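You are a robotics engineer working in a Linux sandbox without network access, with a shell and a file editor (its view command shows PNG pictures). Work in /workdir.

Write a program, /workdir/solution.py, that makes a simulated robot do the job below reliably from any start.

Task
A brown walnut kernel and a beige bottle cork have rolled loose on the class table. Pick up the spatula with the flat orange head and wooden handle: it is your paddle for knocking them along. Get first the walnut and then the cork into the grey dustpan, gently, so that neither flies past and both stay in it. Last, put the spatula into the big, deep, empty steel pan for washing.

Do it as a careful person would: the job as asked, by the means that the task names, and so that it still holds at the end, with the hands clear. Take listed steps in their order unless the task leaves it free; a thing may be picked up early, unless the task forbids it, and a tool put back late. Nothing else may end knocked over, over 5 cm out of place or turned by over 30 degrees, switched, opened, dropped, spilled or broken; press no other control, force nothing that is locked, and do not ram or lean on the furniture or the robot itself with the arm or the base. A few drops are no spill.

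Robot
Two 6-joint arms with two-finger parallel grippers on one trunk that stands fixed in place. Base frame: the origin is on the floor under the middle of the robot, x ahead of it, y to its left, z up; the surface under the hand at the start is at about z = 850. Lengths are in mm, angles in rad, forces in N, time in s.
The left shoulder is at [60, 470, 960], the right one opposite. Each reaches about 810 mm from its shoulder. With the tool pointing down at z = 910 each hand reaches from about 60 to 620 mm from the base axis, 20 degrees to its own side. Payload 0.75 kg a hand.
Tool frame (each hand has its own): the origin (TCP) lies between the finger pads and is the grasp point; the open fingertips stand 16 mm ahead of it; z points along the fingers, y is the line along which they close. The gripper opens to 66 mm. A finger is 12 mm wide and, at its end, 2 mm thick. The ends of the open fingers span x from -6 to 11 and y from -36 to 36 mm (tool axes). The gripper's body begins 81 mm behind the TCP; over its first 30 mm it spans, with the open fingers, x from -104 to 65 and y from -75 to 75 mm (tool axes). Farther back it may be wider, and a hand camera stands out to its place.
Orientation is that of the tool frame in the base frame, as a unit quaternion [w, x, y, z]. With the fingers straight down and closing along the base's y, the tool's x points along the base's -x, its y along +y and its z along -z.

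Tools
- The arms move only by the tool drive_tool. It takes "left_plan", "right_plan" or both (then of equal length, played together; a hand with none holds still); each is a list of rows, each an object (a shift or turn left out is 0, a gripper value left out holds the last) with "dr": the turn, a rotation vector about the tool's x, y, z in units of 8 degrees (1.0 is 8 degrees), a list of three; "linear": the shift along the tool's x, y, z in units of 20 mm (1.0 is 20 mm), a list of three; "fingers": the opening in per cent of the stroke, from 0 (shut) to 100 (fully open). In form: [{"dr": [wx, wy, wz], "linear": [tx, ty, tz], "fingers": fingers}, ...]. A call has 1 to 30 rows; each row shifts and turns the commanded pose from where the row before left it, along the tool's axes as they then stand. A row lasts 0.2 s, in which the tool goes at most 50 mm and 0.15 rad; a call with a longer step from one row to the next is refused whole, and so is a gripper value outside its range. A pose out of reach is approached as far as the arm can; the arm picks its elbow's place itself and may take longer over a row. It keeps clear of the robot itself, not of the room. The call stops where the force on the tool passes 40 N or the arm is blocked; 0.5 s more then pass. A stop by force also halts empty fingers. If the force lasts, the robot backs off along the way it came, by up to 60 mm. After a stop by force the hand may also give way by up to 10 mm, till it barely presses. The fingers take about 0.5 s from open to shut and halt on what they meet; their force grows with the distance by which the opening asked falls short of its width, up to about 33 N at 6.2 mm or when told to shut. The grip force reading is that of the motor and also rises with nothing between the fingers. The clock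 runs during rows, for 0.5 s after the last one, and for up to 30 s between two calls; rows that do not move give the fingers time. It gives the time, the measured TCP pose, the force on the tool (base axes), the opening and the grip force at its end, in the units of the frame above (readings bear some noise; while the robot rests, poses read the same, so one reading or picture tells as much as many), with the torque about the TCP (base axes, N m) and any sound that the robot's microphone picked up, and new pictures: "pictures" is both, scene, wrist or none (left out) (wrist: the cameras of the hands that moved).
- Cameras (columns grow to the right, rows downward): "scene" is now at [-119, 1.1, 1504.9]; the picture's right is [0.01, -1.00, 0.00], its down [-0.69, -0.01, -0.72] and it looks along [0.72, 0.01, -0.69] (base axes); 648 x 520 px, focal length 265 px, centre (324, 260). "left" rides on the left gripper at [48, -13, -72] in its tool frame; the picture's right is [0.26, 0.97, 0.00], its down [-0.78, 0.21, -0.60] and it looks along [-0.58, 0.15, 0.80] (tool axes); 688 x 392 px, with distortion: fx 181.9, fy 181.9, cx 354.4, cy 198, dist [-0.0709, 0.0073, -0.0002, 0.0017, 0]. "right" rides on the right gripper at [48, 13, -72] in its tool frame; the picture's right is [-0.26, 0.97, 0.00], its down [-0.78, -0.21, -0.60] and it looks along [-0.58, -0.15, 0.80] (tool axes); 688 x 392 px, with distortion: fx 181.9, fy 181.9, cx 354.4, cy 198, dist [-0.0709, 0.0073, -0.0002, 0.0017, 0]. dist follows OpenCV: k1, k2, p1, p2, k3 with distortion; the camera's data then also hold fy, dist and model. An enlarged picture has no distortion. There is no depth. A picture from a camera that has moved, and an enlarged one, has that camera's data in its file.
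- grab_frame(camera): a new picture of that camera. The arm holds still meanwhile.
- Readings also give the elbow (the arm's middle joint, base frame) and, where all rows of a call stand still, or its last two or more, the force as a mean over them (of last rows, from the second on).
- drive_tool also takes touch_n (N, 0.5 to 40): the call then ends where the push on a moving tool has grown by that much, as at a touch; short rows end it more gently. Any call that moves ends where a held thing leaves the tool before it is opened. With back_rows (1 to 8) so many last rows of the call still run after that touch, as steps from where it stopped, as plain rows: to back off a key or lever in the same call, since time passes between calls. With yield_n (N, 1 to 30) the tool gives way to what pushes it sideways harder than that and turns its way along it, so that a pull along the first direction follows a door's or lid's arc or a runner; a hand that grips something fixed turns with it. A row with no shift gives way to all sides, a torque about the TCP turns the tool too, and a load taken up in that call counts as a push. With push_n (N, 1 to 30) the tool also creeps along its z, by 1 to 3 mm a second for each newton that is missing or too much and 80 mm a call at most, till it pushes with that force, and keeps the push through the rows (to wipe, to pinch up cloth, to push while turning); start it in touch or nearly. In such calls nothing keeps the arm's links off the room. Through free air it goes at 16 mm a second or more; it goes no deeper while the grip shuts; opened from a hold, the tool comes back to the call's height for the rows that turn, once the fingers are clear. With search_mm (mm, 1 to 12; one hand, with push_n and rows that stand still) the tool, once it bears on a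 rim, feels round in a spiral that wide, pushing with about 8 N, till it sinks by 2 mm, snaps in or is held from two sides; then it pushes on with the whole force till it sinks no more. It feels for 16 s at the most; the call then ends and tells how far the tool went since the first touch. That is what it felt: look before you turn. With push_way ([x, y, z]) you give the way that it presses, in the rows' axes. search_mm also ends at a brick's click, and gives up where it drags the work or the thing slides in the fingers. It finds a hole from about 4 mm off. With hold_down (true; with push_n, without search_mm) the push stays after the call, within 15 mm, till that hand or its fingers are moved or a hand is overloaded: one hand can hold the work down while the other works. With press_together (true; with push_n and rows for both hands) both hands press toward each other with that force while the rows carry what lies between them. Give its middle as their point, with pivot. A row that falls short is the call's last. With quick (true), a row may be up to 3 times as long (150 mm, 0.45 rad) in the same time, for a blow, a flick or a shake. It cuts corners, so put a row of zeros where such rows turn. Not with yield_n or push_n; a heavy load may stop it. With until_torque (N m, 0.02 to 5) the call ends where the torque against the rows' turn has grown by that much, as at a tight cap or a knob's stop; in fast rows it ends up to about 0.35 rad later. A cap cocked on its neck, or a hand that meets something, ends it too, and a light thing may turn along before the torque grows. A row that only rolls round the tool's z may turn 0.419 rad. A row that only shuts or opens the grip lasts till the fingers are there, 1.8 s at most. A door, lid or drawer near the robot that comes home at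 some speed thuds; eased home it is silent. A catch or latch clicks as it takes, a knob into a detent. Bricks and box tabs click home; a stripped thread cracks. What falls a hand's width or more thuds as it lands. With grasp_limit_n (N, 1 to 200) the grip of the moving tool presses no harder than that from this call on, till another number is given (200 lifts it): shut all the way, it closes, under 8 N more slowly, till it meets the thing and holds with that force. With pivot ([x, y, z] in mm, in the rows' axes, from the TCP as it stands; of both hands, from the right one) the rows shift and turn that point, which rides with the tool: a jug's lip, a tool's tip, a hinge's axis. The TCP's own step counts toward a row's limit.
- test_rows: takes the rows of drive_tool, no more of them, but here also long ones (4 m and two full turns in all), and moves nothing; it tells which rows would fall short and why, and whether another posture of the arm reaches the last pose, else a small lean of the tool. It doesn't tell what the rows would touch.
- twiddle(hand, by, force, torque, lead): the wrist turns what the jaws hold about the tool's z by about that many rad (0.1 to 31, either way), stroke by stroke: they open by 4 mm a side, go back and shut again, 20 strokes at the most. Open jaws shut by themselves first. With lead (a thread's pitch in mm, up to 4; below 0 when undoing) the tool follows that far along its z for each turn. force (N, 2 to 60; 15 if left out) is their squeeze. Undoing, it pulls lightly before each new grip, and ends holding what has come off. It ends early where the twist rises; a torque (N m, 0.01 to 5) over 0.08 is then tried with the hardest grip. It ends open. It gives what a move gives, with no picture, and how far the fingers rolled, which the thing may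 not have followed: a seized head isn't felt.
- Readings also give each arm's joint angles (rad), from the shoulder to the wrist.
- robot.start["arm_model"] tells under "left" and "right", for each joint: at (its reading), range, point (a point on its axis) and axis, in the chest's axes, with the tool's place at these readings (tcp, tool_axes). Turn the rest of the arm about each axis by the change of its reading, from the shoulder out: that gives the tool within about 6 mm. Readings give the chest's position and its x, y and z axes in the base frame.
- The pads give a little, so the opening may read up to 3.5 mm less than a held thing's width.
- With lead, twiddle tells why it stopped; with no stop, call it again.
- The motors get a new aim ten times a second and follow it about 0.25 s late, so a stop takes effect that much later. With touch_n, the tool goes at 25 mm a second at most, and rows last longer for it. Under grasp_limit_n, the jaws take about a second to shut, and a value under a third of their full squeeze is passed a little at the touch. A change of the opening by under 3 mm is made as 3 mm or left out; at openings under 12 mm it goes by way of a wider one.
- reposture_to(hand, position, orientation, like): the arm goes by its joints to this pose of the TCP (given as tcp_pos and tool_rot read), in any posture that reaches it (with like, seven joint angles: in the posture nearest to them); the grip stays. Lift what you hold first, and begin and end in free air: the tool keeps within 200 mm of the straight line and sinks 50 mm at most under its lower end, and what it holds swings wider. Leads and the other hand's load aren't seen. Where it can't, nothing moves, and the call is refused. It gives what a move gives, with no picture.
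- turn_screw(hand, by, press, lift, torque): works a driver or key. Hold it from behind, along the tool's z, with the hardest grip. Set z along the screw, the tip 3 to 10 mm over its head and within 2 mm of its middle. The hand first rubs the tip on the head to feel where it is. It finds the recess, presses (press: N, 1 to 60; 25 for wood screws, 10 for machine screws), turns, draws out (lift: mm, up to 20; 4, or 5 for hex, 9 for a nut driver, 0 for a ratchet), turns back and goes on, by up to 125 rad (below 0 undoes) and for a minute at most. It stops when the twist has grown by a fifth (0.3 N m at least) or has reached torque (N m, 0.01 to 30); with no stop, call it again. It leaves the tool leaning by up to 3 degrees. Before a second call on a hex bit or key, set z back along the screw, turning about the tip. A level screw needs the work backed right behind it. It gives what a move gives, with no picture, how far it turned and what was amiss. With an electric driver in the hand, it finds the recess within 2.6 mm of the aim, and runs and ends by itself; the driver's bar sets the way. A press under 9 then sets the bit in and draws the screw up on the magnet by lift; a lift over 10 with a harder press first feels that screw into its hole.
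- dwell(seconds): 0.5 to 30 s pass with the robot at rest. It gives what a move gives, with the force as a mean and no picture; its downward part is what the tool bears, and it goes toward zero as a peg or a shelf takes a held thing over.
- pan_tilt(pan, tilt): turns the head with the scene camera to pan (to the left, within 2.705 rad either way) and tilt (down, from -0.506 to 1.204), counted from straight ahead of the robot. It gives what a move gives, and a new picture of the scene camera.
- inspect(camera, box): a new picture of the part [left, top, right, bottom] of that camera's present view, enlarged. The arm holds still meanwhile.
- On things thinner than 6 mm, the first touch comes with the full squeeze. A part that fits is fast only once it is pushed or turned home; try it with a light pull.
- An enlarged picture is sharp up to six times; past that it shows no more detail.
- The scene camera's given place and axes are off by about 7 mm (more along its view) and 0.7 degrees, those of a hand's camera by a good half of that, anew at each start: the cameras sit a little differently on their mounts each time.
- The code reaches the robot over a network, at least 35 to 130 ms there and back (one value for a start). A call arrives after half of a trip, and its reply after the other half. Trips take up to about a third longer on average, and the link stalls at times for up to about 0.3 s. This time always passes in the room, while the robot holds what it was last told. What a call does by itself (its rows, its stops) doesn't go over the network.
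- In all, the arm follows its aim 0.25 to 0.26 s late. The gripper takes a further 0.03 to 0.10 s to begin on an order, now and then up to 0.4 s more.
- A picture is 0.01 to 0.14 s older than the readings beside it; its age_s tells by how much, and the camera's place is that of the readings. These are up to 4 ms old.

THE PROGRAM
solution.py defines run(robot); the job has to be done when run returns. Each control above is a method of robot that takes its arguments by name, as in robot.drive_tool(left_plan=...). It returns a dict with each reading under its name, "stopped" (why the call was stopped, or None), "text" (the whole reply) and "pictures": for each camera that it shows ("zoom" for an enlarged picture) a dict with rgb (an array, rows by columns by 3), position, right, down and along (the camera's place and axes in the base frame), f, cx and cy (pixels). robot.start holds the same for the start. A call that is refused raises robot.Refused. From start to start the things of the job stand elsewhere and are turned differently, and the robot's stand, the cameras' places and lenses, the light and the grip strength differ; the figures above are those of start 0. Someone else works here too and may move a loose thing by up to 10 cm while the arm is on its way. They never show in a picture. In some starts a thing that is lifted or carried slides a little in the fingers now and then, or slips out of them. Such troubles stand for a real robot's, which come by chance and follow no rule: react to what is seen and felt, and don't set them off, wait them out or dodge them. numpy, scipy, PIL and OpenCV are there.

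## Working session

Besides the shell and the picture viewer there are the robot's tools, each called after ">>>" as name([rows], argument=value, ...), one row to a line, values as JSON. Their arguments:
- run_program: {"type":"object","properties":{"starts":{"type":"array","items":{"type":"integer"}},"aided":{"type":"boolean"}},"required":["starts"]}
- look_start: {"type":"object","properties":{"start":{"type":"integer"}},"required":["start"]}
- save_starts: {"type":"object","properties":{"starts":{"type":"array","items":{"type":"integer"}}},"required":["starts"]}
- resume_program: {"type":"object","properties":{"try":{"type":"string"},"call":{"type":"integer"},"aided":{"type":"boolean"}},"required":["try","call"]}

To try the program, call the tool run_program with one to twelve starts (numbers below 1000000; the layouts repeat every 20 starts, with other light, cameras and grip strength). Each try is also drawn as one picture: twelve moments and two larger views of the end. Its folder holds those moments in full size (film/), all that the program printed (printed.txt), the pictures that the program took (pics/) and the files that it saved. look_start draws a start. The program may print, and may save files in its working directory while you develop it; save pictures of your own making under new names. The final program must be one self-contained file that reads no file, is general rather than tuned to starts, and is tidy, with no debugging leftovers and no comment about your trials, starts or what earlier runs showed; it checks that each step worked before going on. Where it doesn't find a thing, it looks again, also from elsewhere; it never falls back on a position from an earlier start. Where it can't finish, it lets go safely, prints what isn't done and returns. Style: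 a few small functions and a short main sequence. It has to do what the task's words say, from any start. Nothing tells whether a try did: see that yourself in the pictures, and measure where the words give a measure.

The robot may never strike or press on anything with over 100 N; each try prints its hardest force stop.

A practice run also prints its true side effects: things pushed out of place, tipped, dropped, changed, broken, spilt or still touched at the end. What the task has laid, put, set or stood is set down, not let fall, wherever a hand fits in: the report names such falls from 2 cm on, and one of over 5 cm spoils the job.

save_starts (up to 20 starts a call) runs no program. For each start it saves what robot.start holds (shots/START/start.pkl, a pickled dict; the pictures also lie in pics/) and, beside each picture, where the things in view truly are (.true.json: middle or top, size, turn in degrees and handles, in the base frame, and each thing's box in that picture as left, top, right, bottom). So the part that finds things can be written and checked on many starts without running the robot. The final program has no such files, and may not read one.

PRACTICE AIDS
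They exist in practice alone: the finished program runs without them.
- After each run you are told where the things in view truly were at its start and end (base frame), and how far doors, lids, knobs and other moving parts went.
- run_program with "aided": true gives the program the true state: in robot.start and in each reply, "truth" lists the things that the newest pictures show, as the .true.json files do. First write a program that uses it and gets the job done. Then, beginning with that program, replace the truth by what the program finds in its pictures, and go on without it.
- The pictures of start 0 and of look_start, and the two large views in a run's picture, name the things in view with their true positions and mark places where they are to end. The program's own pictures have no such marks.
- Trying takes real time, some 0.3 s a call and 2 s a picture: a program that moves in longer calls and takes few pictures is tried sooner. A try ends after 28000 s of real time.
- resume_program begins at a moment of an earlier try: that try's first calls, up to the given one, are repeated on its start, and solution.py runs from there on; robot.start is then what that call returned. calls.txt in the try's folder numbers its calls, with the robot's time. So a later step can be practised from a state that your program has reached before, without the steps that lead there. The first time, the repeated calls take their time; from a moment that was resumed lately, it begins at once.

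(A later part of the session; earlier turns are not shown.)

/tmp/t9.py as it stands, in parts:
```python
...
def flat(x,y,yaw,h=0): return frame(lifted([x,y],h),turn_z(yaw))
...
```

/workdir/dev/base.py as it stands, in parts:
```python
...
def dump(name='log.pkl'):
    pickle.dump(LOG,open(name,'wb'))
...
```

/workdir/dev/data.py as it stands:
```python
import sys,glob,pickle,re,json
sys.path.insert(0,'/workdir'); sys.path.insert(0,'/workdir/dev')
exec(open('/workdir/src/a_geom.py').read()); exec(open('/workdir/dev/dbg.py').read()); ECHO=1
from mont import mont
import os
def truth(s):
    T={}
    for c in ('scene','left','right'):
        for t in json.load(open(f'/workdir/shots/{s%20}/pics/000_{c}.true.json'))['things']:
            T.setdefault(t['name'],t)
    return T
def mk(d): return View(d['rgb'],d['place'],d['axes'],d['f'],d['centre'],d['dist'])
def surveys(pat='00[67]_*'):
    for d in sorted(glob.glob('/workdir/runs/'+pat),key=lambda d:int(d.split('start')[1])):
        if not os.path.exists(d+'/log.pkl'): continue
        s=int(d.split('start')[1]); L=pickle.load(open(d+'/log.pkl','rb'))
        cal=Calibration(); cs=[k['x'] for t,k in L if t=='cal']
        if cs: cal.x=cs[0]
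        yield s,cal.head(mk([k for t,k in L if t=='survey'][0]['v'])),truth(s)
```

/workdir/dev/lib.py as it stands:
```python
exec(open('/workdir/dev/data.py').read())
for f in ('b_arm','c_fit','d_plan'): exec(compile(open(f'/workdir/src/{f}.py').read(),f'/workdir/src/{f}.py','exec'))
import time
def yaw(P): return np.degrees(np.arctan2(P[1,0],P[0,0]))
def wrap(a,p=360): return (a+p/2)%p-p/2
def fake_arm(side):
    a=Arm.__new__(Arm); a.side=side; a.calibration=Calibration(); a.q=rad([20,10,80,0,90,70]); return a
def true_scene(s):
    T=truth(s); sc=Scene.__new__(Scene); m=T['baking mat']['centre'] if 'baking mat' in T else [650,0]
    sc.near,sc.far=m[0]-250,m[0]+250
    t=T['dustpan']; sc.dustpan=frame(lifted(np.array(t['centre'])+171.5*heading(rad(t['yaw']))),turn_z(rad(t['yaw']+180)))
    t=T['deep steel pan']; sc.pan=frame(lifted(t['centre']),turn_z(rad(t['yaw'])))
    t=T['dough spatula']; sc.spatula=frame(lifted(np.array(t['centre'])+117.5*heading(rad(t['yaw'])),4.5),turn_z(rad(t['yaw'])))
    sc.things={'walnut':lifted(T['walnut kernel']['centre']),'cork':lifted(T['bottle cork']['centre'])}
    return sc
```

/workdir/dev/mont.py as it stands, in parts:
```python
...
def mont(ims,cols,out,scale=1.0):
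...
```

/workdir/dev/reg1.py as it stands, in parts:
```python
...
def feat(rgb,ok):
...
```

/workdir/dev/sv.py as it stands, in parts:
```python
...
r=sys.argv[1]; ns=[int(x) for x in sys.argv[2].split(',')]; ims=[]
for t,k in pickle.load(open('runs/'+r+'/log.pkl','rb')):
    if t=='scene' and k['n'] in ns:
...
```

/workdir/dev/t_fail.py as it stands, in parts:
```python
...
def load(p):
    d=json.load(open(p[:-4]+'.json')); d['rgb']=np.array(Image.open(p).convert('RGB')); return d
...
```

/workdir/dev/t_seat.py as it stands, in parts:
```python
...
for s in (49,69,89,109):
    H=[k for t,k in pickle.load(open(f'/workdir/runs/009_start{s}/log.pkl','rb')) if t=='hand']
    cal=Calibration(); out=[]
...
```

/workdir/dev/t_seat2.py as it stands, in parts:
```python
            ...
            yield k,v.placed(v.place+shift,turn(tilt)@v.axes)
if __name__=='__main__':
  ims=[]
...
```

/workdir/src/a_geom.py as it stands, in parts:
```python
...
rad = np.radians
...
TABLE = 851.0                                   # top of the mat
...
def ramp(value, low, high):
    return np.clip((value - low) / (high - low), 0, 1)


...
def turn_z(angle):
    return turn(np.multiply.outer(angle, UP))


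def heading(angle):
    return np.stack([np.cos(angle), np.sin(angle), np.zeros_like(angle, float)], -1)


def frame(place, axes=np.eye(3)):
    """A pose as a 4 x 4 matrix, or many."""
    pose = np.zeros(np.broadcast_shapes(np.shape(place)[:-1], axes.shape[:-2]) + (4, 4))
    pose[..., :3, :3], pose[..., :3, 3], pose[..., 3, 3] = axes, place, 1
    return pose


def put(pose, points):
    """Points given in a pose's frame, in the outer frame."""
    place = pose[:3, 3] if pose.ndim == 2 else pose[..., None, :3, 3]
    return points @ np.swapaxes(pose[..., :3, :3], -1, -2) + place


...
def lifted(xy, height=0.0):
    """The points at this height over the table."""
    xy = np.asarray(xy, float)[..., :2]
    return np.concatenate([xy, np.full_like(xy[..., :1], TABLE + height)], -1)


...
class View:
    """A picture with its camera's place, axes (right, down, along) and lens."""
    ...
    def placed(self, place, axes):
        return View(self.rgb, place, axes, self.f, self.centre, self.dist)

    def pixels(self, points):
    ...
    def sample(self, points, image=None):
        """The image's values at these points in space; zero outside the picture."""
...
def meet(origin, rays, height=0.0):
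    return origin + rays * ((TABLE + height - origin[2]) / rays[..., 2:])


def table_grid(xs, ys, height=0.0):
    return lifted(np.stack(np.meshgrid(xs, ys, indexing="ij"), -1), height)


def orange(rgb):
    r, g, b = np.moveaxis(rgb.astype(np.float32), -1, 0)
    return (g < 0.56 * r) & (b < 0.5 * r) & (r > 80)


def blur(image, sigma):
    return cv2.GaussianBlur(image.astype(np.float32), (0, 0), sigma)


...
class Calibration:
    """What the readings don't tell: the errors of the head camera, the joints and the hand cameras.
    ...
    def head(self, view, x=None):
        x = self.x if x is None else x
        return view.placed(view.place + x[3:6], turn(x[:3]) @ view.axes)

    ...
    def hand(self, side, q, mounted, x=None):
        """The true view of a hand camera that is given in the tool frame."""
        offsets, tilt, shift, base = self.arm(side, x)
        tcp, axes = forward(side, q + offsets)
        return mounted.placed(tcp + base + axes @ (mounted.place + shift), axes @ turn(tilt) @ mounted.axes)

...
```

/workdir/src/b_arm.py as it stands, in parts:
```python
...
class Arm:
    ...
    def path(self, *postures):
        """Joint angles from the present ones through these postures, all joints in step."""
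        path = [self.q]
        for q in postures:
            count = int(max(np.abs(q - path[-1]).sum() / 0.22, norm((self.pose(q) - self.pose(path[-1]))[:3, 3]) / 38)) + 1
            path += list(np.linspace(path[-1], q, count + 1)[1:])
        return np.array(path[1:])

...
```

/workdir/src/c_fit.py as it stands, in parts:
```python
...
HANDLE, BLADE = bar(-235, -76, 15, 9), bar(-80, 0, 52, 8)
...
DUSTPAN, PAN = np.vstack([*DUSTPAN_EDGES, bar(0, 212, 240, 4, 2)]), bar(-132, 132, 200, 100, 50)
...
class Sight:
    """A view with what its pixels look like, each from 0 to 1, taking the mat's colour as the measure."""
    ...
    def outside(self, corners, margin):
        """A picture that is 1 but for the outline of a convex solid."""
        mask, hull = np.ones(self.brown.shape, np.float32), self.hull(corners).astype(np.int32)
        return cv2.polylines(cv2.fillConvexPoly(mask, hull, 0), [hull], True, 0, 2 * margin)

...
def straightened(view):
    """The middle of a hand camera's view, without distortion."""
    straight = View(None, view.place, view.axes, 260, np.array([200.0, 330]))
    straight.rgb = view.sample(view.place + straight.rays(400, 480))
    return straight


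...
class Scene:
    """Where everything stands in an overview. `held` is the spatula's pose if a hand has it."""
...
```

>>> run_program(starts=[200,201,202,203,204,205,206,207,208,209,210,211], aided=true)

```text
start 200: the program ran to its end; ended at 8 s after 7 calls; force stops 0; side effects: none; picture: runs/012_start200/film.png
truly, at the start (base frame, mm): dough spatula middle [432.0, -61.0, 856.0], turned -69.0 degrees; walnut kernel middle [494.0, 128.0, 855.0], turned 57.0 degrees; dustpan middle [587.0, 290.0, 883.0], turned 180.0 degrees; bottle cork middle [557.0, -48.0, 865.0], turned 115.0 degrees; deep steel pan middle [503.0, -310.0, 901.0], turned 5.0 degrees; baking mat middle [550.0, 53.0, 851.0], its own corners [[301.0, 398.0, 851.0], [300.0, -292.0, 851.0], [799.0, -292.0, 851.0], [800.0, 397.0, 851.0]], 100% lying open
truly, at the end (base frame, mm): dough spatula middle [432.0, -61.0, 856.0], turned -69.0 degrees; walnut kernel middle [494.0, 128.0, 855.0], turned 57.0 degrees; dustpan middle [587.0, 290.0, 883.0], turned 180.0 degrees; bottle cork middle [557.0, -48.0, 865.0], turned 115.0 degrees; deep steel pan middle [503.0, -310.0, 901.0], turned 5.0 degrees; lidded tub lid middle [570.0, -700.0, 916.0], turned -180.0 degrees; baking mat middle [555.0, -655.0, 851.0], its own corners [[305.0, -315.0, 851.0], [305.0, -995.0, 851.0], [805.0, -995.0, 851.0], [805.0, -315.0, 851.0]], 100% lying open; lidded tub middle [570.0, -700.0, 884.0], turned -180.0 degrees; baking mat middle [550.0, 53.0, 851.0], its own corners [[301.0, 398.0, 851.0], [300.0, -292.0, 851.0], [799.0, -292.0, 851.0], [800.0, 397.0, 851.0]], 100% lying open

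start 201: the program ran to its end; ended at 8 s after 7 calls; force stops 0; side effects: none; picture: runs/012_start201/film.png
truly, at the start (base frame, mm): dough spatula middle [341.0, -27.0, 856.0], turned -175.0 degrees; walnut kernel middle [359.0, 110.0, 855.0], turned -174.0 degrees; dustpan middle [537.0, 290.0, 883.0], turned 180.0 degrees; bottle cork middle [450.0, 80.0, 865.0], turned -180.0 degrees; deep steel pan middle [500.0, -250.0, 901.0], turned -90.0 degrees; baking mat middle [500.0, 53.0, 851.0], its own corners [[250.0, 398.0, 851.0], [250.0, -292.0, 851.0], [750.0, -292.0, 851.0], [750.0, 398.0, 851.0]], 100% lying open
truly, at the end (base frame, mm): dough spatula middle [341.0, -27.0, 856.0], turned -175.0 degrees; walnut kernel middle [359.0, 110.0, 855.0], turned -174.0 degrees; dustpan middle [537.0, 290.0, 883.0], turned 180.0 degrees; bottle cork middle [450.0, 80.0, 865.0], turned -180.0 degrees; deep steel pan middle [500.0, -250.0, 901.0], turned -90.0 degrees; lidded tub lid middle [520.0, -700.0, 916.0], turned -180.0 degrees; baking mat middle [505.0, -655.0, 851.0], its own corners [[255.0, -315.0, 851.0], [255.0, -995.0, 851.0], [755.0, -995.0, 851.0], [755.0, -315.0, 851.0]], 100% lying open; lidded tub middle [520.0, -700.0, 884.0], turned -180.0 degrees; baking mat middle [500.0, 53.0, 851.0], its own corners [[250.0, 398.0, 851.0], [250.0, -292.0, 851.0], [750.0, -292.0, 851.0], [750.0, 398.0, 851.0]], 100% lying open

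start 202: the program ran to its end; ended at 8 s after 7 calls; force stops 0; side effects: none; picture: runs/012_start202/film.png
truly, at the start (base frame, mm): dough spatula middle [298.0, -167.0, 856.0], turned 93.0 degrees; walnut kernel middle [412.0, 136.0, 855.0], turned -169.0 degrees; dustpan middle [538.0, 290.0, 883.0], turned 180.0 degrees; bottle cork middle [482.0, 121.0, 865.0], turned -91.0 degrees; deep steel pan middle [565.0, -310.0, 901.0], turned -79.0 degrees; baking mat middle [500.0, 53.0, 851.0], its own corners [[250.0, 398.0, 851.0], [250.0, -292.0, 851.0], [749.0, -290.0, 851.0], [750.0, 398.0, 851.0]], 100% lying open
truly, at the end (base frame, mm): dough spatula middle [298.0, -167.0, 856.0], turned 93.0 degrees; walnut kernel middle [412.0, 136.0, 855.0], turned -169.0 degrees; dustpan middle [538.0, 290.0, 883.0], turned 180.0 degrees; bottle cork middle [482.0, 121.0, 865.0], turned -91.0 degrees; deep steel pan middle [565.0, -310.0, 901.0], turned -79.0 degrees; lidded tub lid middle [520.0, -700.0, 916.0], turned -180.0 degrees; baking mat middle [505.0, -655.0, 851.0], its own corners [[255.0, -315.0, 851.0], [255.0, -995.0, 851.0], [755.0, -995.0, 851.0], [755.0, -315.0, 851.0]], 100% lying open; lidded tub middle [520.0, -700.0, 884.0], turned -180.0 degrees; baking mat middle [500.0, 53.0, 851.0], its own corners [[250.0, 398.0, 851.0], [250.0, -292.0, 851.0], [749.0, -290.0, 851.0], [750.0, 398.0, 851.0]], 100% lying open

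start 203: the program ran to its end; ended at 8 s after 7 calls; force stops 0; side effects: none; picture: runs/012_start203/film.png
truly, at the start (base frame, mm): dough spatula middle [302.0, -183.0, 856.0], turned -96.0 degrees; walnut kernel middle [339.0, 77.0, 856.0], turned 165.0 degrees; dustpan middle [588.0, 190.0, 883.0], turned 180.0 degrees; bottle cork middle [456.0, 5.0, 865.0], turned 75.0 degrees; deep steel pan middle [522.0, -263.0, 901.0], turned -157.0 degrees; baking mat middle [550.0, -47.0, 851.0], its own corners [[300.0, 298.0, 851.0], [300.0, -392.0, 851.0], [800.0, -392.0, 851.0], [800.0, 297.0, 851.0]], 100% lying open
truly, at the end (base frame, mm): dough spatula middle [302.0, -183.0, 856.0], turned -96.0 degrees; walnut kernel middle [339.0, 77.0, 856.0], turned 165.0 degrees; dustpan middle [588.0, 190.0, 883.0], turned 180.0 degrees; bottle cork middle [456.0, 5.0, 865.0], turned 75.0 degrees; deep steel pan middle [522.0, -263.0, 901.0], turned -157.0 degrees; lidded tub lid middle [570.0, -800.0, 916.0], turned -180.0 degrees; baking mat middle [555.0, -755.0, 851.0], its own corners [[305.0, -415.0, 851.0], [305.0, -1095.0, 851.0], [805.0, -1095.0, 851.0], [805.0, -415.0, 851.0]], 100% lying open; lidded tub middle [570.0, -800.0, 884.0], turned -180.0 degrees; baking mat middle [550.0, -47.0, 851.0], its own corners [[300.0, 298.0, 851.0], [300.0, -392.0, 851.0], [800.0, -392.0, 851.0], [800.0, 297.0, 851.0]], 100% lying open

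start 204: the program ran to its end; ended at 8 s after 7 calls; force stops 0; side effects: none; picture: runs/012_start204/film.png
truly, at the start (base frame, mm): dough spatula middle [391.0, -19.0, 856.0], turned -19.0 degrees; walnut kernel middle [422.0, 98.0, 856.0], turned 61.0 degrees; dustpan middle [588.0, 340.0, 883.0], turned 180.0 degrees; bottle cork middle [474.0, 116.0, 865.0], turned -144.0 degrees; deep steel pan middle [598.0, -255.0, 901.0], turned 108.0 degrees; baking mat middle [550.0, 103.0, 851.0], its own corners [[300.0, 448.0, 851.0], [300.0, -242.0, 851.0], [800.0, -242.0, 851.0], [800.0, 448.0, 851.0]], 100% lying open
truly, at the end (base frame, mm): dough spatula middle [391.0, -19.0, 856.0], turned -19.0 degrees; walnut kernel middle [422.0, 98.0, 856.0], turned 61.0 degrees; dustpan middle [588.0, 340.0, 883.0], turned 180.0 degrees; bottle cork middle [474.0, 116.0, 865.0], turned -144.0 degrees; deep steel pan middle [598.0, -255.0, 901.0], turned 108.0 degrees; lidded tub lid middle [570.0, -650.0, 916.0], turned -180.0 degrees; lidded tub middle [570.0, -650.0, 884.0], turned -180.0 degrees; baking mat middle [555.0, -605.0, 851.0], its own corners [[305.0, -265.0, 851.0], [305.0, -945.0, 851.0], [805.0, -945.0, 851.0], [805.0, -265.0, 851.0]], 100% lying open; baking mat middle [550.0, 103.0, 851.0], its own corners [[300.0, 448.0, 851.0], [300.0, -242.0, 851.0], [800.0, -242.0, 851.0], [800.0, 448.0, 851.0]], 100% lying open

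start 205: the program ran to its end; ended at 8 s after 7 calls; force stops 0; side effects: none; picture: runs/012_start205/film.png
truly, at the start (base frame, mm): dough spatula middle [406.0, -47.0, 856.0], turned 0.0 degrees; walnut kernel middle [417.0, 34.0, 855.0], turned 156.0 degrees; dustpan middle [607.0, 274.0, 883.0], turned -1.0 degrees; bottle cork middle [529.0, 40.0, 865.0], turned 131.0 degrees; deep steel pan middle [648.0, -331.0, 901.0], turned -167.0 degrees
truly, at the end (base frame, mm): dough spatula middle [406.0, -47.0, 856.0], turned 0.0 degrees; walnut kernel middle [417.0, 34.0, 855.0], turned 156.0 degrees; dustpan middle [607.0, 274.0, 883.0], turned -1.0 degrees; bottle cork middle [529.0, 40.0, 865.0], turned 131.0 degrees; deep steel pan middle [648.0, -331.0, 901.0], turned -167.0 degrees; lidded tub lid middle [620.0, -700.0, 916.0], turned -180.0 degrees; baking mat middle [605.0, -655.0, 851.0], its own corners [[355.0, -315.0, 851.0], [355.0, -995.0, 851.0], [855.0, -995.0, 851.0], [854.0, -315.0, 851.0]], 100% lying open; lidded tub middle [620.0, -700.0, 884.0], turned -180.0 degrees; baking mat middle [600.0, 53.0, 851.0], its own corners [[350.0, 398.0, 851.0], [350.0, -292.0, 851.0], [850.0, -292.0, 851.0], [850.0, 398.0, 851.0]], 100% lying open

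start 206: the program ran to its end; ended at 8 s after 7 calls; force stops 0; side effects: none; picture: runs/012_start206/film.png
truly, at the start (base frame, mm): dough spatula middle [301.0, -16.0, 856.0], turned -112.0 degrees; walnut kernel middle [371.0, 174.0, 856.0], turned -38.0 degrees; dustpan middle [502.0, 367.0, 883.0], turned 176.0 degrees; bottle cork middle [531.0, 161.0, 865.0], turned -114.0 degrees; deep steel pan middle [592.0, -244.0, 901.0], turned -83.0 degrees; baking mat middle [500.0, 103.0, 851.0], its own corners [[250.0, 448.0, 851.0], [250.0, -242.0, 851.0], [750.0, -242.0, 851.0], [750.0, 448.0, 851.0]], 100% lying open
truly, at the end (base frame, mm): dough spatula middle [301.0, -16.0, 856.0], turned -112.0 degrees; walnut kernel middle [371.0, 174.0, 856.0], turned -38.0 degrees; dustpan middle [502.0, 367.0, 883.0], turned 176.0 degrees; bottle cork middle [531.0, 161.0, 865.0], turned -114.0 degrees; deep steel pan middle [592.0, -244.0, 901.0], turned -83.0 degrees; lidded tub lid middle [520.0, -650.0, 916.0], turned -180.0 degrees; lidded tub middle [520.0, -650.0, 884.0], turned -180.0 degrees; baking mat middle [505.0, -605.0, 851.0], its own corners [[255.0, -265.0, 851.0], [255.0, -945.0, 851.0], [755.0, -945.0, 851.0], [755.0, -265.0, 851.0]], 100% lying open; baking mat middle [500.0, 103.0, 851.0], its own corners [[250.0, 448.0, 851.0], [250.0, -242.0, 851.0], [750.0, -242.0, 851.0], [750.0, 448.0, 851.0]], 100% lying open

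start 207: the program ran to its end; ended at 9 s after 7 calls; force stops 0; side effects: none; picture: runs/012_start207/film.png
truly, at the start (base frame, mm): dough spatula middle [329.0, -95.0, 856.0], turned -53.0 degrees; walnut kernel middle [453.0, 108.0, 856.0], turned 132.0 degrees; dustpan middle [453.0, 289.0, 883.0], turned 172.0 degrees; bottle cork middle [606.0, 75.0, 865.0], turned 85.0 degrees; deep steel pan middle [588.0, -302.0, 901.0], turned 124.0 degrees; baking mat middle [550.0, 53.0, 851.0], its own corners [[300.0, 398.0, 851.0], [300.0, -292.0, 851.0], [800.0, -292.0, 851.0], [800.0, 398.0, 851.0]], 100% lying open
truly, at the end (base frame, mm): dough spatula middle [329.0, -95.0, 856.0], turned -53.0 degrees; walnut kernel middle [453.0, 108.0, 856.0], turned 132.0 degrees; dustpan middle [453.0, 289.0, 883.0], turned 172.0 degrees; bottle cork middle [606.0, 75.0, 865.0], turned 85.0 degrees; deep steel pan middle [588.0, -302.0, 901.0], turned 124.0 degrees; lidded tub lid middle [570.0, -700.0, 916.0], turned -180.0 degrees; baking mat middle [554.0, -655.0, 851.0], its own corners [[304.0, -317.0, 851.0], [305.0, -995.0, 851.0], [805.0, -995.0, 851.0], [803.0, -315.0, 851.0]], 100% lying open; lidded tub middle [570.0, -700.0, 884.0], turned -180.0 degrees; baking mat middle [550.0, 53.0, 851.0], its own corners [[300.0, 398.0, 851.0], [300.0, -292.0, 851.0], [800.0, -292.0, 851.0], [800.0, 398.0, 851.0]], 100% lying open

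start 208: the program ran to its end; ended at 8 s after 7 calls; force stops 0; side effects: none; picture: runs/012_start208/film.png
truly, at the start (base frame, mm): dough spatula middle [484.0, -30.0, 856.0], turned 152.0 degrees; walnut kernel middle [567.0, 173.0, 856.0], turned -123.0 degrees; dustpan middle [533.0, 352.0, 883.0], turned -1.0 degrees; bottle cork middle [558.0, 80.0, 865.0], turned 28.0 degrees; deep steel pan middle [654.0, -313.0, 901.0], turned 177.0 degrees; baking mat middle [650.0, 103.0, 851.0], its own corners [[400.0, 448.0, 851.0], [400.0, -242.0, 851.0], [900.0, -242.0, 851.0], [900.0, 448.0, 851.0]], 100% lying open
truly, at the end (base frame, mm): dough spatula middle [484.0, -30.0, 856.0], turned 152.0 degrees; walnut kernel middle [567.0, 173.0, 856.0], turned -123.0 degrees; dustpan middle [533.0, 352.0, 883.0], turned -1.0 degrees; bottle cork middle [558.0, 80.0, 865.0], turned 28.0 degrees; deep steel pan middle [654.0, -313.0, 901.0], turned 177.0 degrees; lidded tub lid middle [670.0, -650.0, 916.0], turned -180.0 degrees; baking mat middle [655.0, -605.0, 851.0], its own corners [[405.0, -265.0, 851.0], [405.0, -945.0, 851.0], [905.0, -945.0, 851.0], [905.0, -265.0, 851.0]], 100% lying open; lidded tub middle [670.0, -650.0, 884.0], turned -180.0 degrees; baking mat middle [650.0, 103.0, 851.0], its own corners [[400.0, 448.0, 851.0], [400.0, -242.0, 851.0], [900.0, -242.0, 851.0], [900.0, 448.0, 851.0]], 100% lying open

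start 209: the program ran to its end; ended at 8 s after 7 calls; force stops 0; side effects: none; picture: runs/012_start209/film.png
truly, at the start (base frame, mm): dough spatula middle [342.0, -80.0, 856.0], turned -85.0 degrees; walnut kernel middle [338.0, 161.0, 855.0], turned -19.0 degrees; dustpan middle [547.0, 357.0, 883.0], turned -179.0 degrees; bottle cork middle [330.0, 75.0, 865.0], turned 96.0 degrees; deep steel pan middle [523.0, -311.0, 901.0], turned -97.0 degrees; baking mat middle [500.0, 103.0, 851.0], its own corners [[250.0, 448.0, 851.0], [250.0, -242.0, 851.0], [750.0, -242.0, 851.0], [750.0, 448.0, 851.0]], 100% lying open
truly, at the end (base frame, mm): dough spatula middle [342.0, -80.0, 856.0], turned -85.0 degrees; walnut kernel middle [338.0, 161.0, 855.0], turned -19.0 degrees; dustpan middle [547.0, 357.0, 883.0], turned -179.0 degrees; bottle cork middle [330.0, 75.0, 865.0], turned 96.0 degrees; deep steel pan middle [523.0, -311.0, 901.0], turned -97.0 degrees; lidded tub lid middle [520.0, -650.0, 916.0], turned -180.0 degrees; lidded tub middle [520.0, -650.0, 884.0], turned -180.0 degrees; baking mat middle [505.0, -605.0, 851.0], its own corners [[255.0, -265.0, 851.0], [255.0, -945.0, 851.0], [755.0, -945.0, 851.0], [755.0, -265.0, 851.0]], 100% lying open; baking mat middle [500.0, 103.0, 851.0], its own corners [[250.0, 448.0, 851.0], [250.0, -242.0, 851.0], [750.0, -242.0, 851.0], [750.0, 448.0, 851.0]], 100% lying open

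start 210: the program ran to its end; ended at 8 s after 7 calls; force stops 0; side effects: none; picture: runs/012_start210/film.png
truly, at the start (base frame, mm): dough spatula middle [326.0, -155.0, 856.0], turned -82.0 degrees; walnut kernel middle [305.0, 69.0, 856.0], turned -149.0 degrees; dustpan middle [582.0, 193.0, 883.0], turned -173.0 degrees; bottle cork middle [559.0, -27.0, 865.0], turned 60.0 degrees; deep steel pan middle [596.0, -445.0, 901.0], turned -70.0 degrees; baking mat middle [550.0, -47.0, 851.0], its own corners [[300.0, 298.0, 851.0], [300.0, -392.0, 851.0], [800.0, -392.0, 851.0], [800.0, 298.0, 851.0]], 100% lying open
truly, at the end (base frame, mm): dough spatula middle [326.0, -155.0, 856.0], turned -82.0 degrees; walnut kernel middle [305.0, 69.0, 856.0], turned -149.0 degrees; dustpan middle [582.0, 193.0, 883.0], turned -173.0 degrees; bottle cork middle [559.0, -27.0, 865.0], turned 60.0 degrees; deep steel pan middle [596.0, -445.0, 901.0], turned -70.0 degrees; lidded tub lid middle [570.0, -800.0, 916.0], turned -180.0 degrees; baking mat middle [555.0, -755.0, 851.0], its own corners [[305.0, -415.0, 851.0], [305.0, -1095.0, 851.0], [805.0, -1095.0, 851.0], [805.0, -415.0, 851.0]], 100% lying open; lidded tub middle [570.0, -800.0, 884.0], turned -180.0 degrees; baking mat middle [550.0, -47.0, 851.0], its own corners [[300.0, 298.0, 851.0], [300.0, -392.0, 851.0], [800.0, -392.0, 851.0], [800.0, 298.0, 851.0]], 100% lying open

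start 211: the program ran to its end; ended at 9 s after 7 calls; force stops 0; side effects: none; picture: runs/012_start211/film.png
truly, at the start (base frame, mm): dough spatula middle [394.0, -113.0, 856.0], turned 3.0 degrees; walnut kernel middle [319.0, -33.0, 855.0], turned -95.0 degrees; dustpan middle [588.0, 190.0, 883.0], turned 180.0 degrees; bottle cork middle [456.0, 19.0, 865.0], turned -80.0 degrees; deep steel pan middle [547.0, -458.0, 901.0], turned -135.0 degrees; baking mat middle [550.0, -47.0, 851.0], its own corners [[300.0, 298.0, 851.0], [300.0, -392.0, 851.0], [800.0, -392.0, 851.0], [800.0, 298.0, 851.0]], 100% lying open
truly, at the end (base frame, mm): dough spatula middle [394.0, -113.0, 856.0], turned 3.0 degrees; walnut kernel middle [319.0, -33.0, 855.0], turned -95.0 degrees; dustpan middle [588.0, 190.0, 883.0], turned 180.0 degrees; bottle cork middle [456.0, 19.0, 865.0], turned -80.0 degrees; deep steel pan middle [547.0, -458.0, 901.0], turned -135.0 degrees; lidded tub lid middle [570.0, -800.0, 916.0], turned -180.0 degrees; baking mat middle [555.0, -755.0, 851.0], its own corners [[305.0, -415.0, 851.0], [305.0, -1095.0, 851.0], [805.0, -1095.0, 851.0], [805.0, -415.0, 851.0]], 100% lying open; lidded tub middle [570.0, -800.0, 884.0], turned -180.0 degrees; baking mat middle [550.0, -47.0, 851.0], its own corners [[300.0, 298.0, 851.0], [300.0, -392.0, 851.0], [800.0, -392.0, 851.0], [800.0, 298.0, 851.0]], 100% lying open
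```

```bash
cd /workdir && cat > dev/ds.py <<'E'
import sys; sys.path.insert(0,'dev')
import lib
from lib import *
import pickle
def samples(pats=('00[67]_*','012_*','01[013-9]_*','0[2-9]?_*'),every=1,hands=False):
    """(name, view, truth, scene-dict or None, held)"""
    for pat in pats:
        for d in sorted(glob.glob('/workdir/runs/'+pat)):
            if not os.path.exists(d+'/log.pkl'): continue
            s=int(d.split('start')[1]); L=pickle.load(open(d+'/log.pkl','rb')); cal=Calibration()
            if any(t=='survey' for t,k in L):
                cs=[k['x'] for t,k in L if t=='cal']
                if cs: cal.x=cs[0]
                if not hands: yield '%d'%s,cal.head(mk([k for t,k in L if t=='survey'][0]['v'])),truth(s),None,None
                continue
            n=0
            for t,k in L:
                if t=='scene': K=k
                if t==('sight' if hands else 'scene'):
                    n+=1
                    if n%every: continue
                    cal.x=k['x']; v=View(**k['v'])
                    yield '%d#%d'%(s,k['n']),(straightened(cal.hand(k['side'],k['q'],v)) if hands else cal.head(v)),k['T'] or None,K['s'],k.get('held')
def crop(v,c,w=32,size=96):
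    u,r=v.pixels(np.array(c,float)).round().astype(int); im=np.pad(v.rgb,((w,w),(w,w),(0,0)))
    return cv2.resize(im[r:r+2*w,u:u+2*w],(size,size),interpolation=cv2.INTER_CUBIC)
if __name__=='__main__':
    ims=[]
    for name,v,T,sc,held in samples(every=7):
        a=np.vstack([crop(v,T[n]['centre']) for n in ('bottle cork','walnut kernel')])[...,::-1].copy()
        cv2.putText(a,name,(2,10),0,0.35,(255,255,255)); ims.append(a)
    mont(ims,13,'v/a.png'); print(len(ims))
E
python3 dev/ds.py
```

```text
45
```

View /workdir/v/a.png

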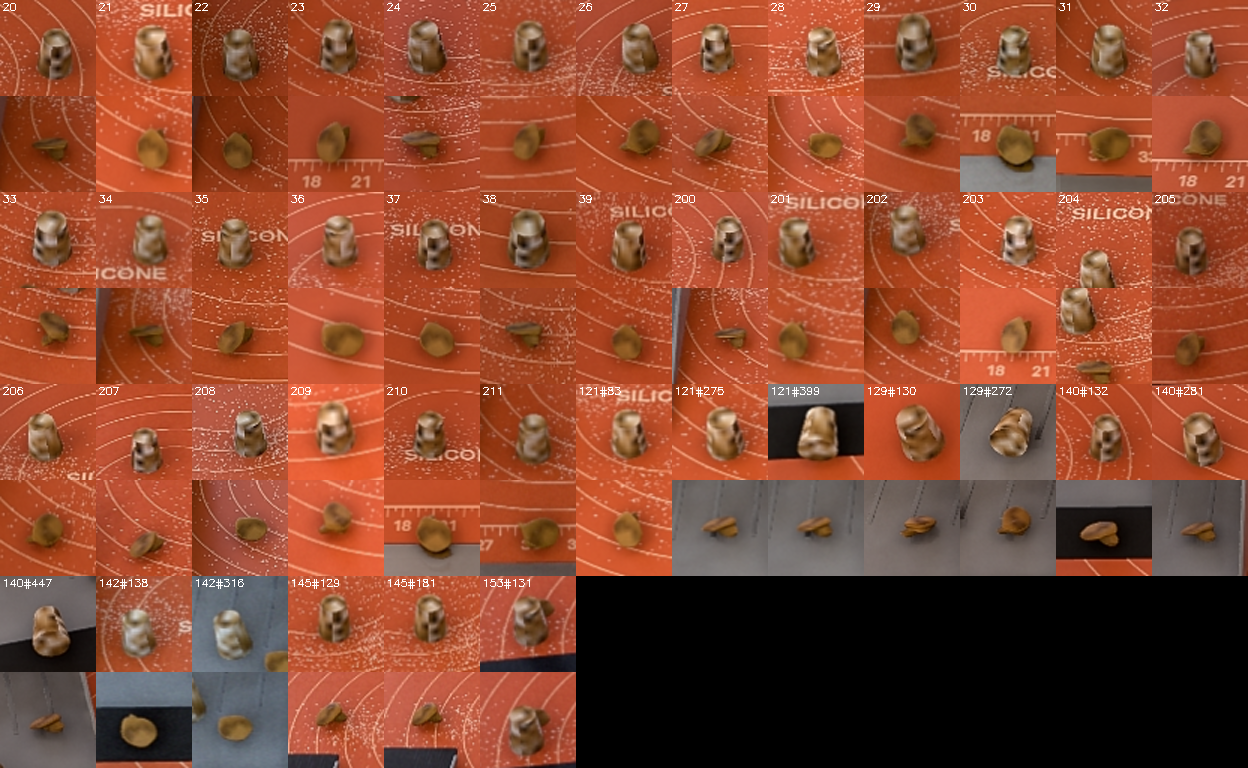

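```bash
cd /workdir && cat > dev/t_wb.py <<'E'
import sys; sys.path.insert(0,'dev')
from ds import *
lib.DEBUG=lambda *a:None
rows=[]
for name,v,T,sc,held in samples(every=7):
    s=Sight(v); im=blur(v.rgb,0.7)
    t=T['dustpan']; D=frame(lifted(np.array(t['centre'])+171.5*heading(rad(t['yaw']))),turn_z(rad(t['yaw']+180)))
    fl=np.median(v.sample(put(D,table_grid(np.arange(75.,130,3),np.arange(-70.,70,3),5-TABLE).reshape(-1,3))),0)
    m=np.median(im[orange(v.rgb)],0)
    g=(im.max(-1)-im.min(-1)<0.3*im.max(-1))&(im[...,0]>0.35*m[0])&(im.max(-1)<245)
    gr=np.median(im[g]/im[g][:,:1],0)
    wh=g&(im[...,0]>np.percentile(im[g][:,0],80)); wr=np.median(im[wh]/im[wh][:,:1],0)
    out=[]
    for n,rr in (('bottle cork',8),('walnut kernel',5)):
        uv=v.pixels(np.array(T[n]['centre'],float)); b=blur(s.brown+ (1-s.mat)*0.3,rr); yy,xx=np.indices(b.shape); near=np.hypot(xx-uv[0],yy-uv[1])<22
        i=np.argmax(b*near); disc=np.hypot(xx-xx.flat[i],yy-yy.flat[i])<rr+1
        c=im[disc].mean(0); out+= [c[1]/c[0],c[2]/c[0],c[0]/m[0]]
    rows.append([*(m/m[0])[1:],*(fl/fl[0])[1:],*gr[1:],*wr[1:],*out])
R=np.array(rows); np.set_printoptions(precision=3)
print('mat',R[:,:2].mean(0),R[:,:2].std(0))
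for nm,k in (('none',None),('mat',0),('floor',2),('grey',4),('white',6)):
    ref=1 if k is None else R[:,k:k+2]
    print(nm,'ref',np.mean(ref,0) if k is not None else '',*[(n,(R[:,j:j+2]/ref).mean(0),np.log(R[:,j:j+2]/ref).std(0)) for n,j in (('cork',8),('wal',11),('mat',0))])
print('light',R[:,10].mean(),R[:,10].std(),R[:,13].mean(),R[:,13].std())
E
python3 dev/t_wb.py
```

```text
mat [0.427 0.245] [0.022 0.034]
none ref  ('cork', array([0.743, 0.521]), array([0.056, 0.138])) ('wal', array([0.647, 0.277]), array([0.052, 0.216])) ('mat', array([0.427, 0.245]), array([0.05 , 0.135]))
mat ref [0.427 0.245] ('cork', array([1.739, 2.155]), array([0.046, 0.148])) ('wal', array([1.516, 1.138]), array([0.039, 0.204])) ('mat', array([1., 1.]), array([0., 0.]))
floor ref [0.977 0.996] ('cork', array([0.761, 0.524]), array([0.044, 0.121])) ('wal', array([0.663, 0.278]), array([0.041, 0.207])) ('mat', array([0.438, 0.245]), array([0.024, 0.089]))
grey ref [0.947 0.913] ('cork', array([0.784, 0.571]), array([0.036, 0.109])) ('wal', array([0.684, 0.303]), array([0.037, 0.202])) ('mat', array([0.451, 0.267]), array([0.027, 0.099]))
white ref [0.971 0.955] ('cork', array([0.765, 0.546]), array([0.042, 0.116])) ('wal', array([0.667, 0.29 ]), array([0.044, 0.215])) ('mat', array([0.44 , 0.256]), array([0.036, 0.118]))
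light 0.727251734998491 0.06050815462618892 0.6439545121457841 0.07474822347998934
```

```bash
cd /workdir && cat > dev/t_y.py <<'E'
import sys; sys.path.insert(0,'dev')
from ds import *
lib.DEBUG=lambda *a:None
def tan(rgb):
    im=blur(rgb,0.8); m=np.median(im[orange(rgb)],0)
    g=(np.ptp(im,axis=-1)<0.3*im.max(-1))&(im[...,0]>0.35*m[0])&(im.max(-1)<245)
    gr=np.median(im[g]/im[g][:,:1],0); im=im/gr; m=m/gr
    r,g,b=np.moveaxis(im,-1,0)
    return ((g-b)-(m[1]-m[2])/(m[0]-m[2])*(r-b))/(r+0.15*m[0])
if __name__=='__main__':
  ims=[]
  for name,v,T,sc,held in samples(every=7):
    y=v.placed(v.place,v.axes); y.rgb=np.dstack([np.clip(60+tan(v.rgb)*1200,0,255).astype(np.uint8)]*3)
    a=np.vstack([crop(y,T[n]['centre']) for n in ('bottle cork','walnut kernel')])[...,::-1].copy()
    cv2.putText(a,name,(2,10),0,0.35,(255,255,255)); ims.append(a)
    if name=='142#316': cv2.imwrite('v/b.png',np.vstack([v.rgb[...,::-1],y.rgb]))
  mont(ims,13,'v/a.png')
E
python3 dev/t_y.py
```

```text
(no output)
```

View /workdir/v/a.png

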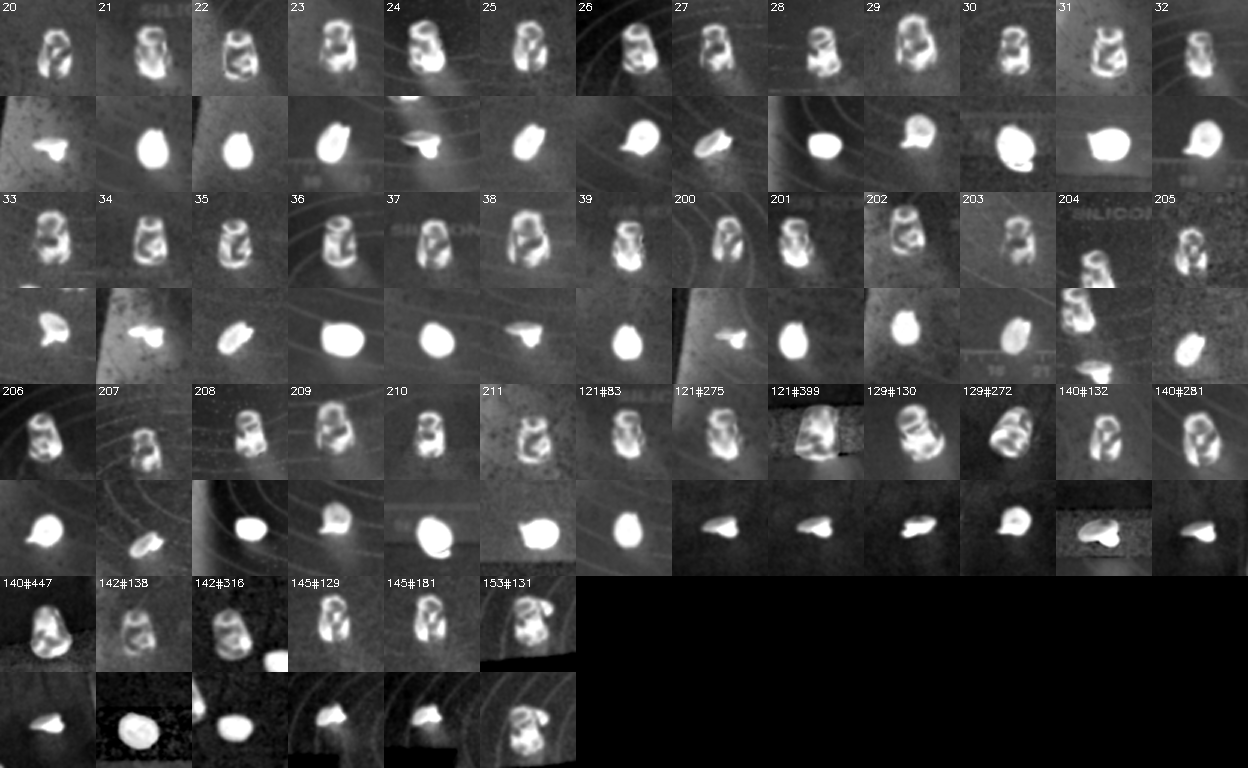

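View /workdir/v/b.png

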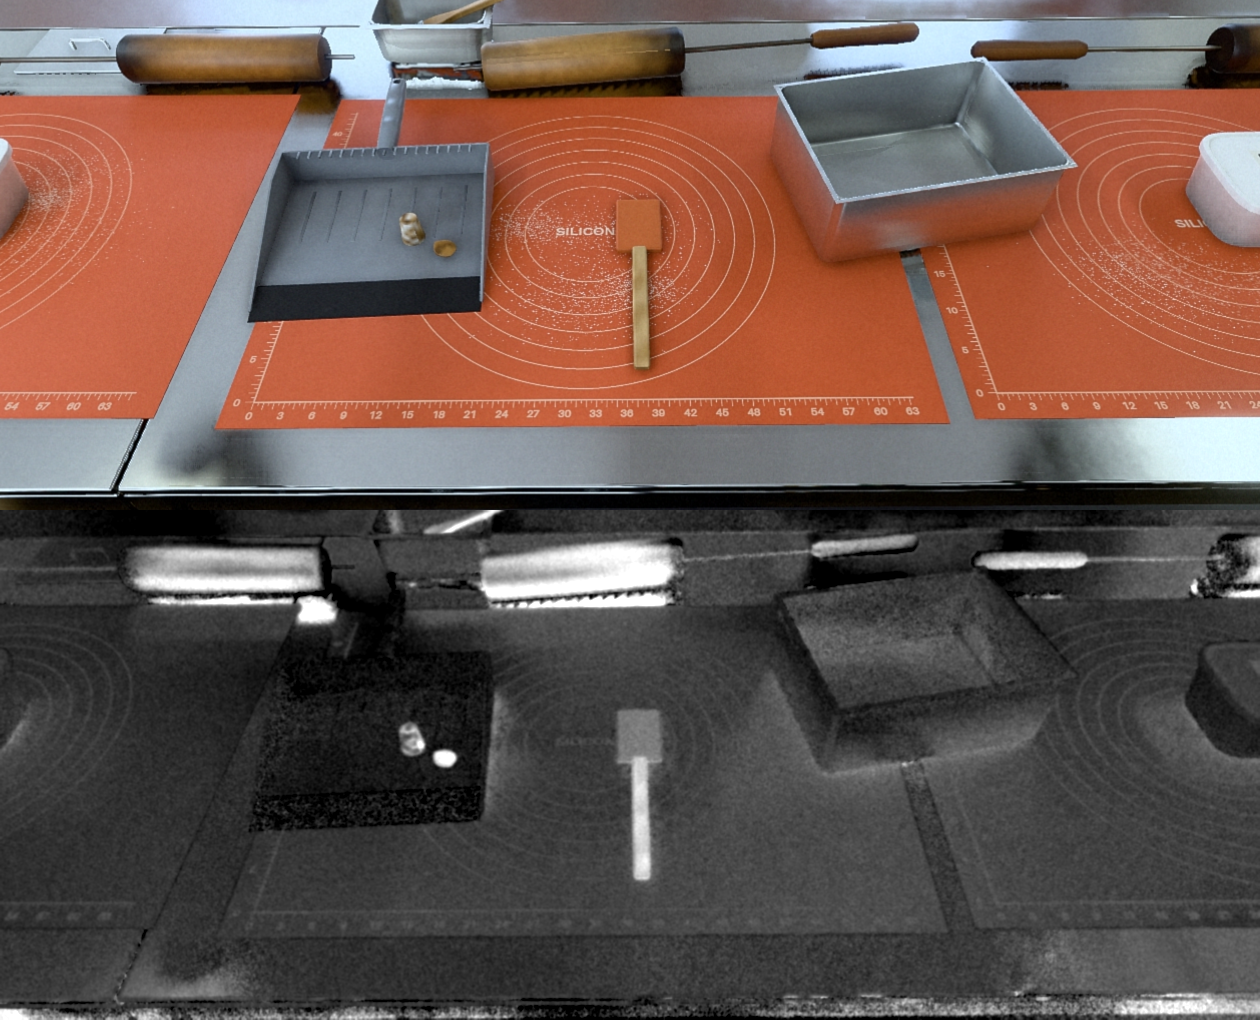

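```bash
cd /workdir && cat > dev/t_y2.py <<'E'
import sys; sys.path.insert(0,'dev')
from ds import *
lib.DEBUG=lambda *a:None
def maps(rgb):
    im=blur(rgb,0.7); m=np.median(im[orange(rgb)],0)
    g=(np.ptp(im,axis=-1)<0.3*im.max(-1))&(im[...,0]>0.35*m[0])&(im.max(-1)<245)
    gr=np.median(im[g]/im[g][:,:1],0); im=im/gr; m=m/gr
    r,g,b=np.moveaxis(im,-1,0)
    return (((g-b)-(m[1]-m[2])/(m[0]-m[2])*(r-b))/(r+0.15*m[0])).astype(np.float32),((r-b)/(r+5)).astype(np.float32),(r/m[0]).astype(np.float32)
def patches_of(v,sc,held):
    s=Sight(v); tan,sat,light=maps(v.rgb); near,far=sc['near'],sc['far']
    hidden=[put(sc['pan'],PAN)]+[put(p,b) for p in (sc['spatula'],held) if p is not None for b in (HANDLE,BLADE)]
    grid,eye=table_grid(np.arange(near-45,far+20),np.arange(-450.,600),10),v.place
    free=v.sample(grid,np.prod([s.outside(h,6) for h in hidden],0)*(light>0.1).astype(np.float32))
    T,S,L=(v.sample(grid,x) for x in (tan,sat,light))
    bg=(cv2.medianBlur(np.clip(T*500+50,0,255).astype(np.uint8),71)-50.0)/500
    T=(T-np.maximum(bg,0))*free
    ground=v.sample(grid,np.maximum(s.mat,1-s.outside(put(sc['dustpan'],DUSTPAN),12)))
    ground=np.maximum(ground,0.65*(grid[...,0]<near))*(grid[...,0]<far-25)
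    soft=blur(ramp(T,0.02,0.05),2.5); P=ndimage.label(ndimage.binary_fill_holes(soft>0.45))[0]
    rings=ndimage.maximum_filter(P,19)*(ndimage.maximum_filter(P,7)==0)
    for n in np.unique(P[soft>0.7]):
        p=P==n
        if p.sum()<70: continue
        ray=grid[p].mean(0)-eye; slant=norm(ray[:2]/ray[2]); core=ndimage.binary_erosion(p,iterations=2)
        if not core.any(): continue
        bare=1-ground[rings==n].sum()/(np.sum(rings==n)+1)
        yield lifted(meet(eye,ray,10)),[p.sum(),slant,T[core].mean(),S[core].mean(),L[core].mean(),np.log(L[core]+.05).std(),S[core].std(),bare]
if __name__=='__main__':
  out=[]
  for hands in (False,True):
    for name,v,T,sc,held in samples(every=1 if hands else 2,hands=hands):
        if sc is None: sc=vars(Scene(v,None))
        tr={k:np.array(T[n]['centre'][:2]) for k,n in (('w','walnut kernel'),('c','bottle cork'))}
        for p,f in patches_of(v,sc,held):
            d={k:norm(p[:2]-x) for k,x in tr.items()}; k=min(d,key=d.get)
            lab='b' if norm(tr['w']-tr['c'])<38 and d[k]<30 else k if d[k]<32 else 'x'
            out.append((name,hands,lab,f,p))
  pickle.dump(out,open('/tmp/feat.pkl','wb'))
E
time python3 dev/t_y2.py; cat > dev/t_y3.py <<'E'
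import pickle,numpy as np
np.set_printoptions(precision=2,suppress=True,linewidth=160)
out=pickle.load(open('/tmp/feat.pkl','rb'))
print('area slant tan sat light lstd sstd bare')
for h in (False,True):
  for lab in 'wcbx':
    F=np.array([f for n,hh,l,f,p in out if l==lab and hh==h and f[1]<1.5 and (lab!='x' or f[-1]<0.5)])
    if len(F): print('hand' if h else 'head',lab,len(F)); print(np.percentile(F,[0,5,50,95,100],axis=0))
E
python3 dev/t_y3.py
```

```text
area slant tan sat light lstd sstd bare
head w 82
[[ 214.      0.67    0.04    0.48    0.51    0.05    0.03    0.  ]
 [ 375.2     0.69    0.11    0.58    0.55    0.09    0.04    0.  ]
 [ 557.      0.87    0.14    0.68    0.66    0.12    0.09    0.  ]
 [ 642.95    1.18    0.18    0.76    0.76    0.2     0.14    0.05]
 [2120.      1.22    0.19    0.87    0.78    0.23    0.19    0.16]]
head c 80
[[ 597.      0.68    0.07    0.34    0.67    0.15    0.12    0.  ]
 [ 638.75    0.73    0.07    0.38    0.68    0.18    0.12    0.  ]
 [1022.5     0.99    0.09    0.47    0.71    0.22    0.16    0.  ]
 [1258.05    1.11    0.11    0.52    0.77    0.26    0.18    0.09]
 [1430.      1.2     0.11    0.54    0.79    0.27    0.2     0.14]]
head b 6
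[[ 407.      1.01    0.1     0.37    0.56    0.19    0.13    0.  ]
 [ 582.      1.01    0.1     0.41    0.58    0.19    0.13    0.  ]
 [1281.      1.01    0.11    0.52    0.65    0.21    0.16    0.  ]
 [1339.25    1.03    0.13    0.58    0.71    0.22    0.17    0.01]
 [1356.      1.04    0.14    0.59    0.73    0.22    0.18    0.01]]
head x 134
[[  73.      0.62    0.04    0.25    0.17    0.01    0.01    0.  ]
 [ 132.4     0.77    0.04    0.72    0.53    0.02    0.02    0.  ]
 [ 719.5     1.01    0.05    0.85    0.71    0.05    0.05    0.  ]
 [2672.8     1.18    0.06    0.88    0.82    0.11    0.07    0.16]
 [4585.      1.44    0.12    0.89    0.84    0.17    0.11    0.49]]
hand w 46
[[  82.      0.08    0.05    0.5     0.49    0.04    0.02    0.  ]
 [ 158.75    0.12    0.06    0.53    0.57    0.07    0.04    0.  ]
 [ 475.      0.37    0.11    0.68    0.69    0.11    0.06    0.  ]
 [1113.25    1.1     0.12    0.75    0.78    0.22    0.11    0.45]
 [2969.      1.2     0.14    0.8     0.79    0.31    0.15    0.46]]
hand c 63
[[  72.      0.04    0.05    0.31    0.12    0.03    0.01    0.  ]
 [ 104.4     0.06    0.06    0.36    0.35    0.08    0.04    0.  ]
 [ 673.      0.58    0.07    0.44    0.75    0.15    0.1     0.12]
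 [1920.9     1.15    0.08    0.69    0.87    0.29    0.16    0.82]
 [2724.      1.43    0.12    0.79    0.9     0.55    0.19    1.  ]]
hand b 6
[[ 573.      0.12    0.08    0.46    0.64    0.19    0.17    0.01]
 [ 726.      0.25    0.08    0.48    0.64    0.2     0.17    0.01]
 [1210.5     0.65    0.08    0.53    0.65    0.22    0.19    0.01]
 [1279.      0.66    0.09    0.55    0.66    0.23    0.19    0.46]
 [1287.      0.66    0.09    0.55    0.66    0.23    0.19    0.61]]
hand x 82
[[  76.      0.06    0.04   -0.05    0.11    0.      0.      0.  ]
 [ 118.6     0.28    0.04    0.11    0.11    0.02    0.01    0.  ]
 [ 416.      0.63    0.05    0.55    0.58    0.06    0.04    0.33]
 [4451.55    1.23    0.11    0.84    1.15    0.38    0.14    0.48]
 [5748.      1.42    0.13    0.85    1.35    0.58    0.16    0.49]]
real	2m37.108s
user	2m43.025s
sys	0m16.656s
```

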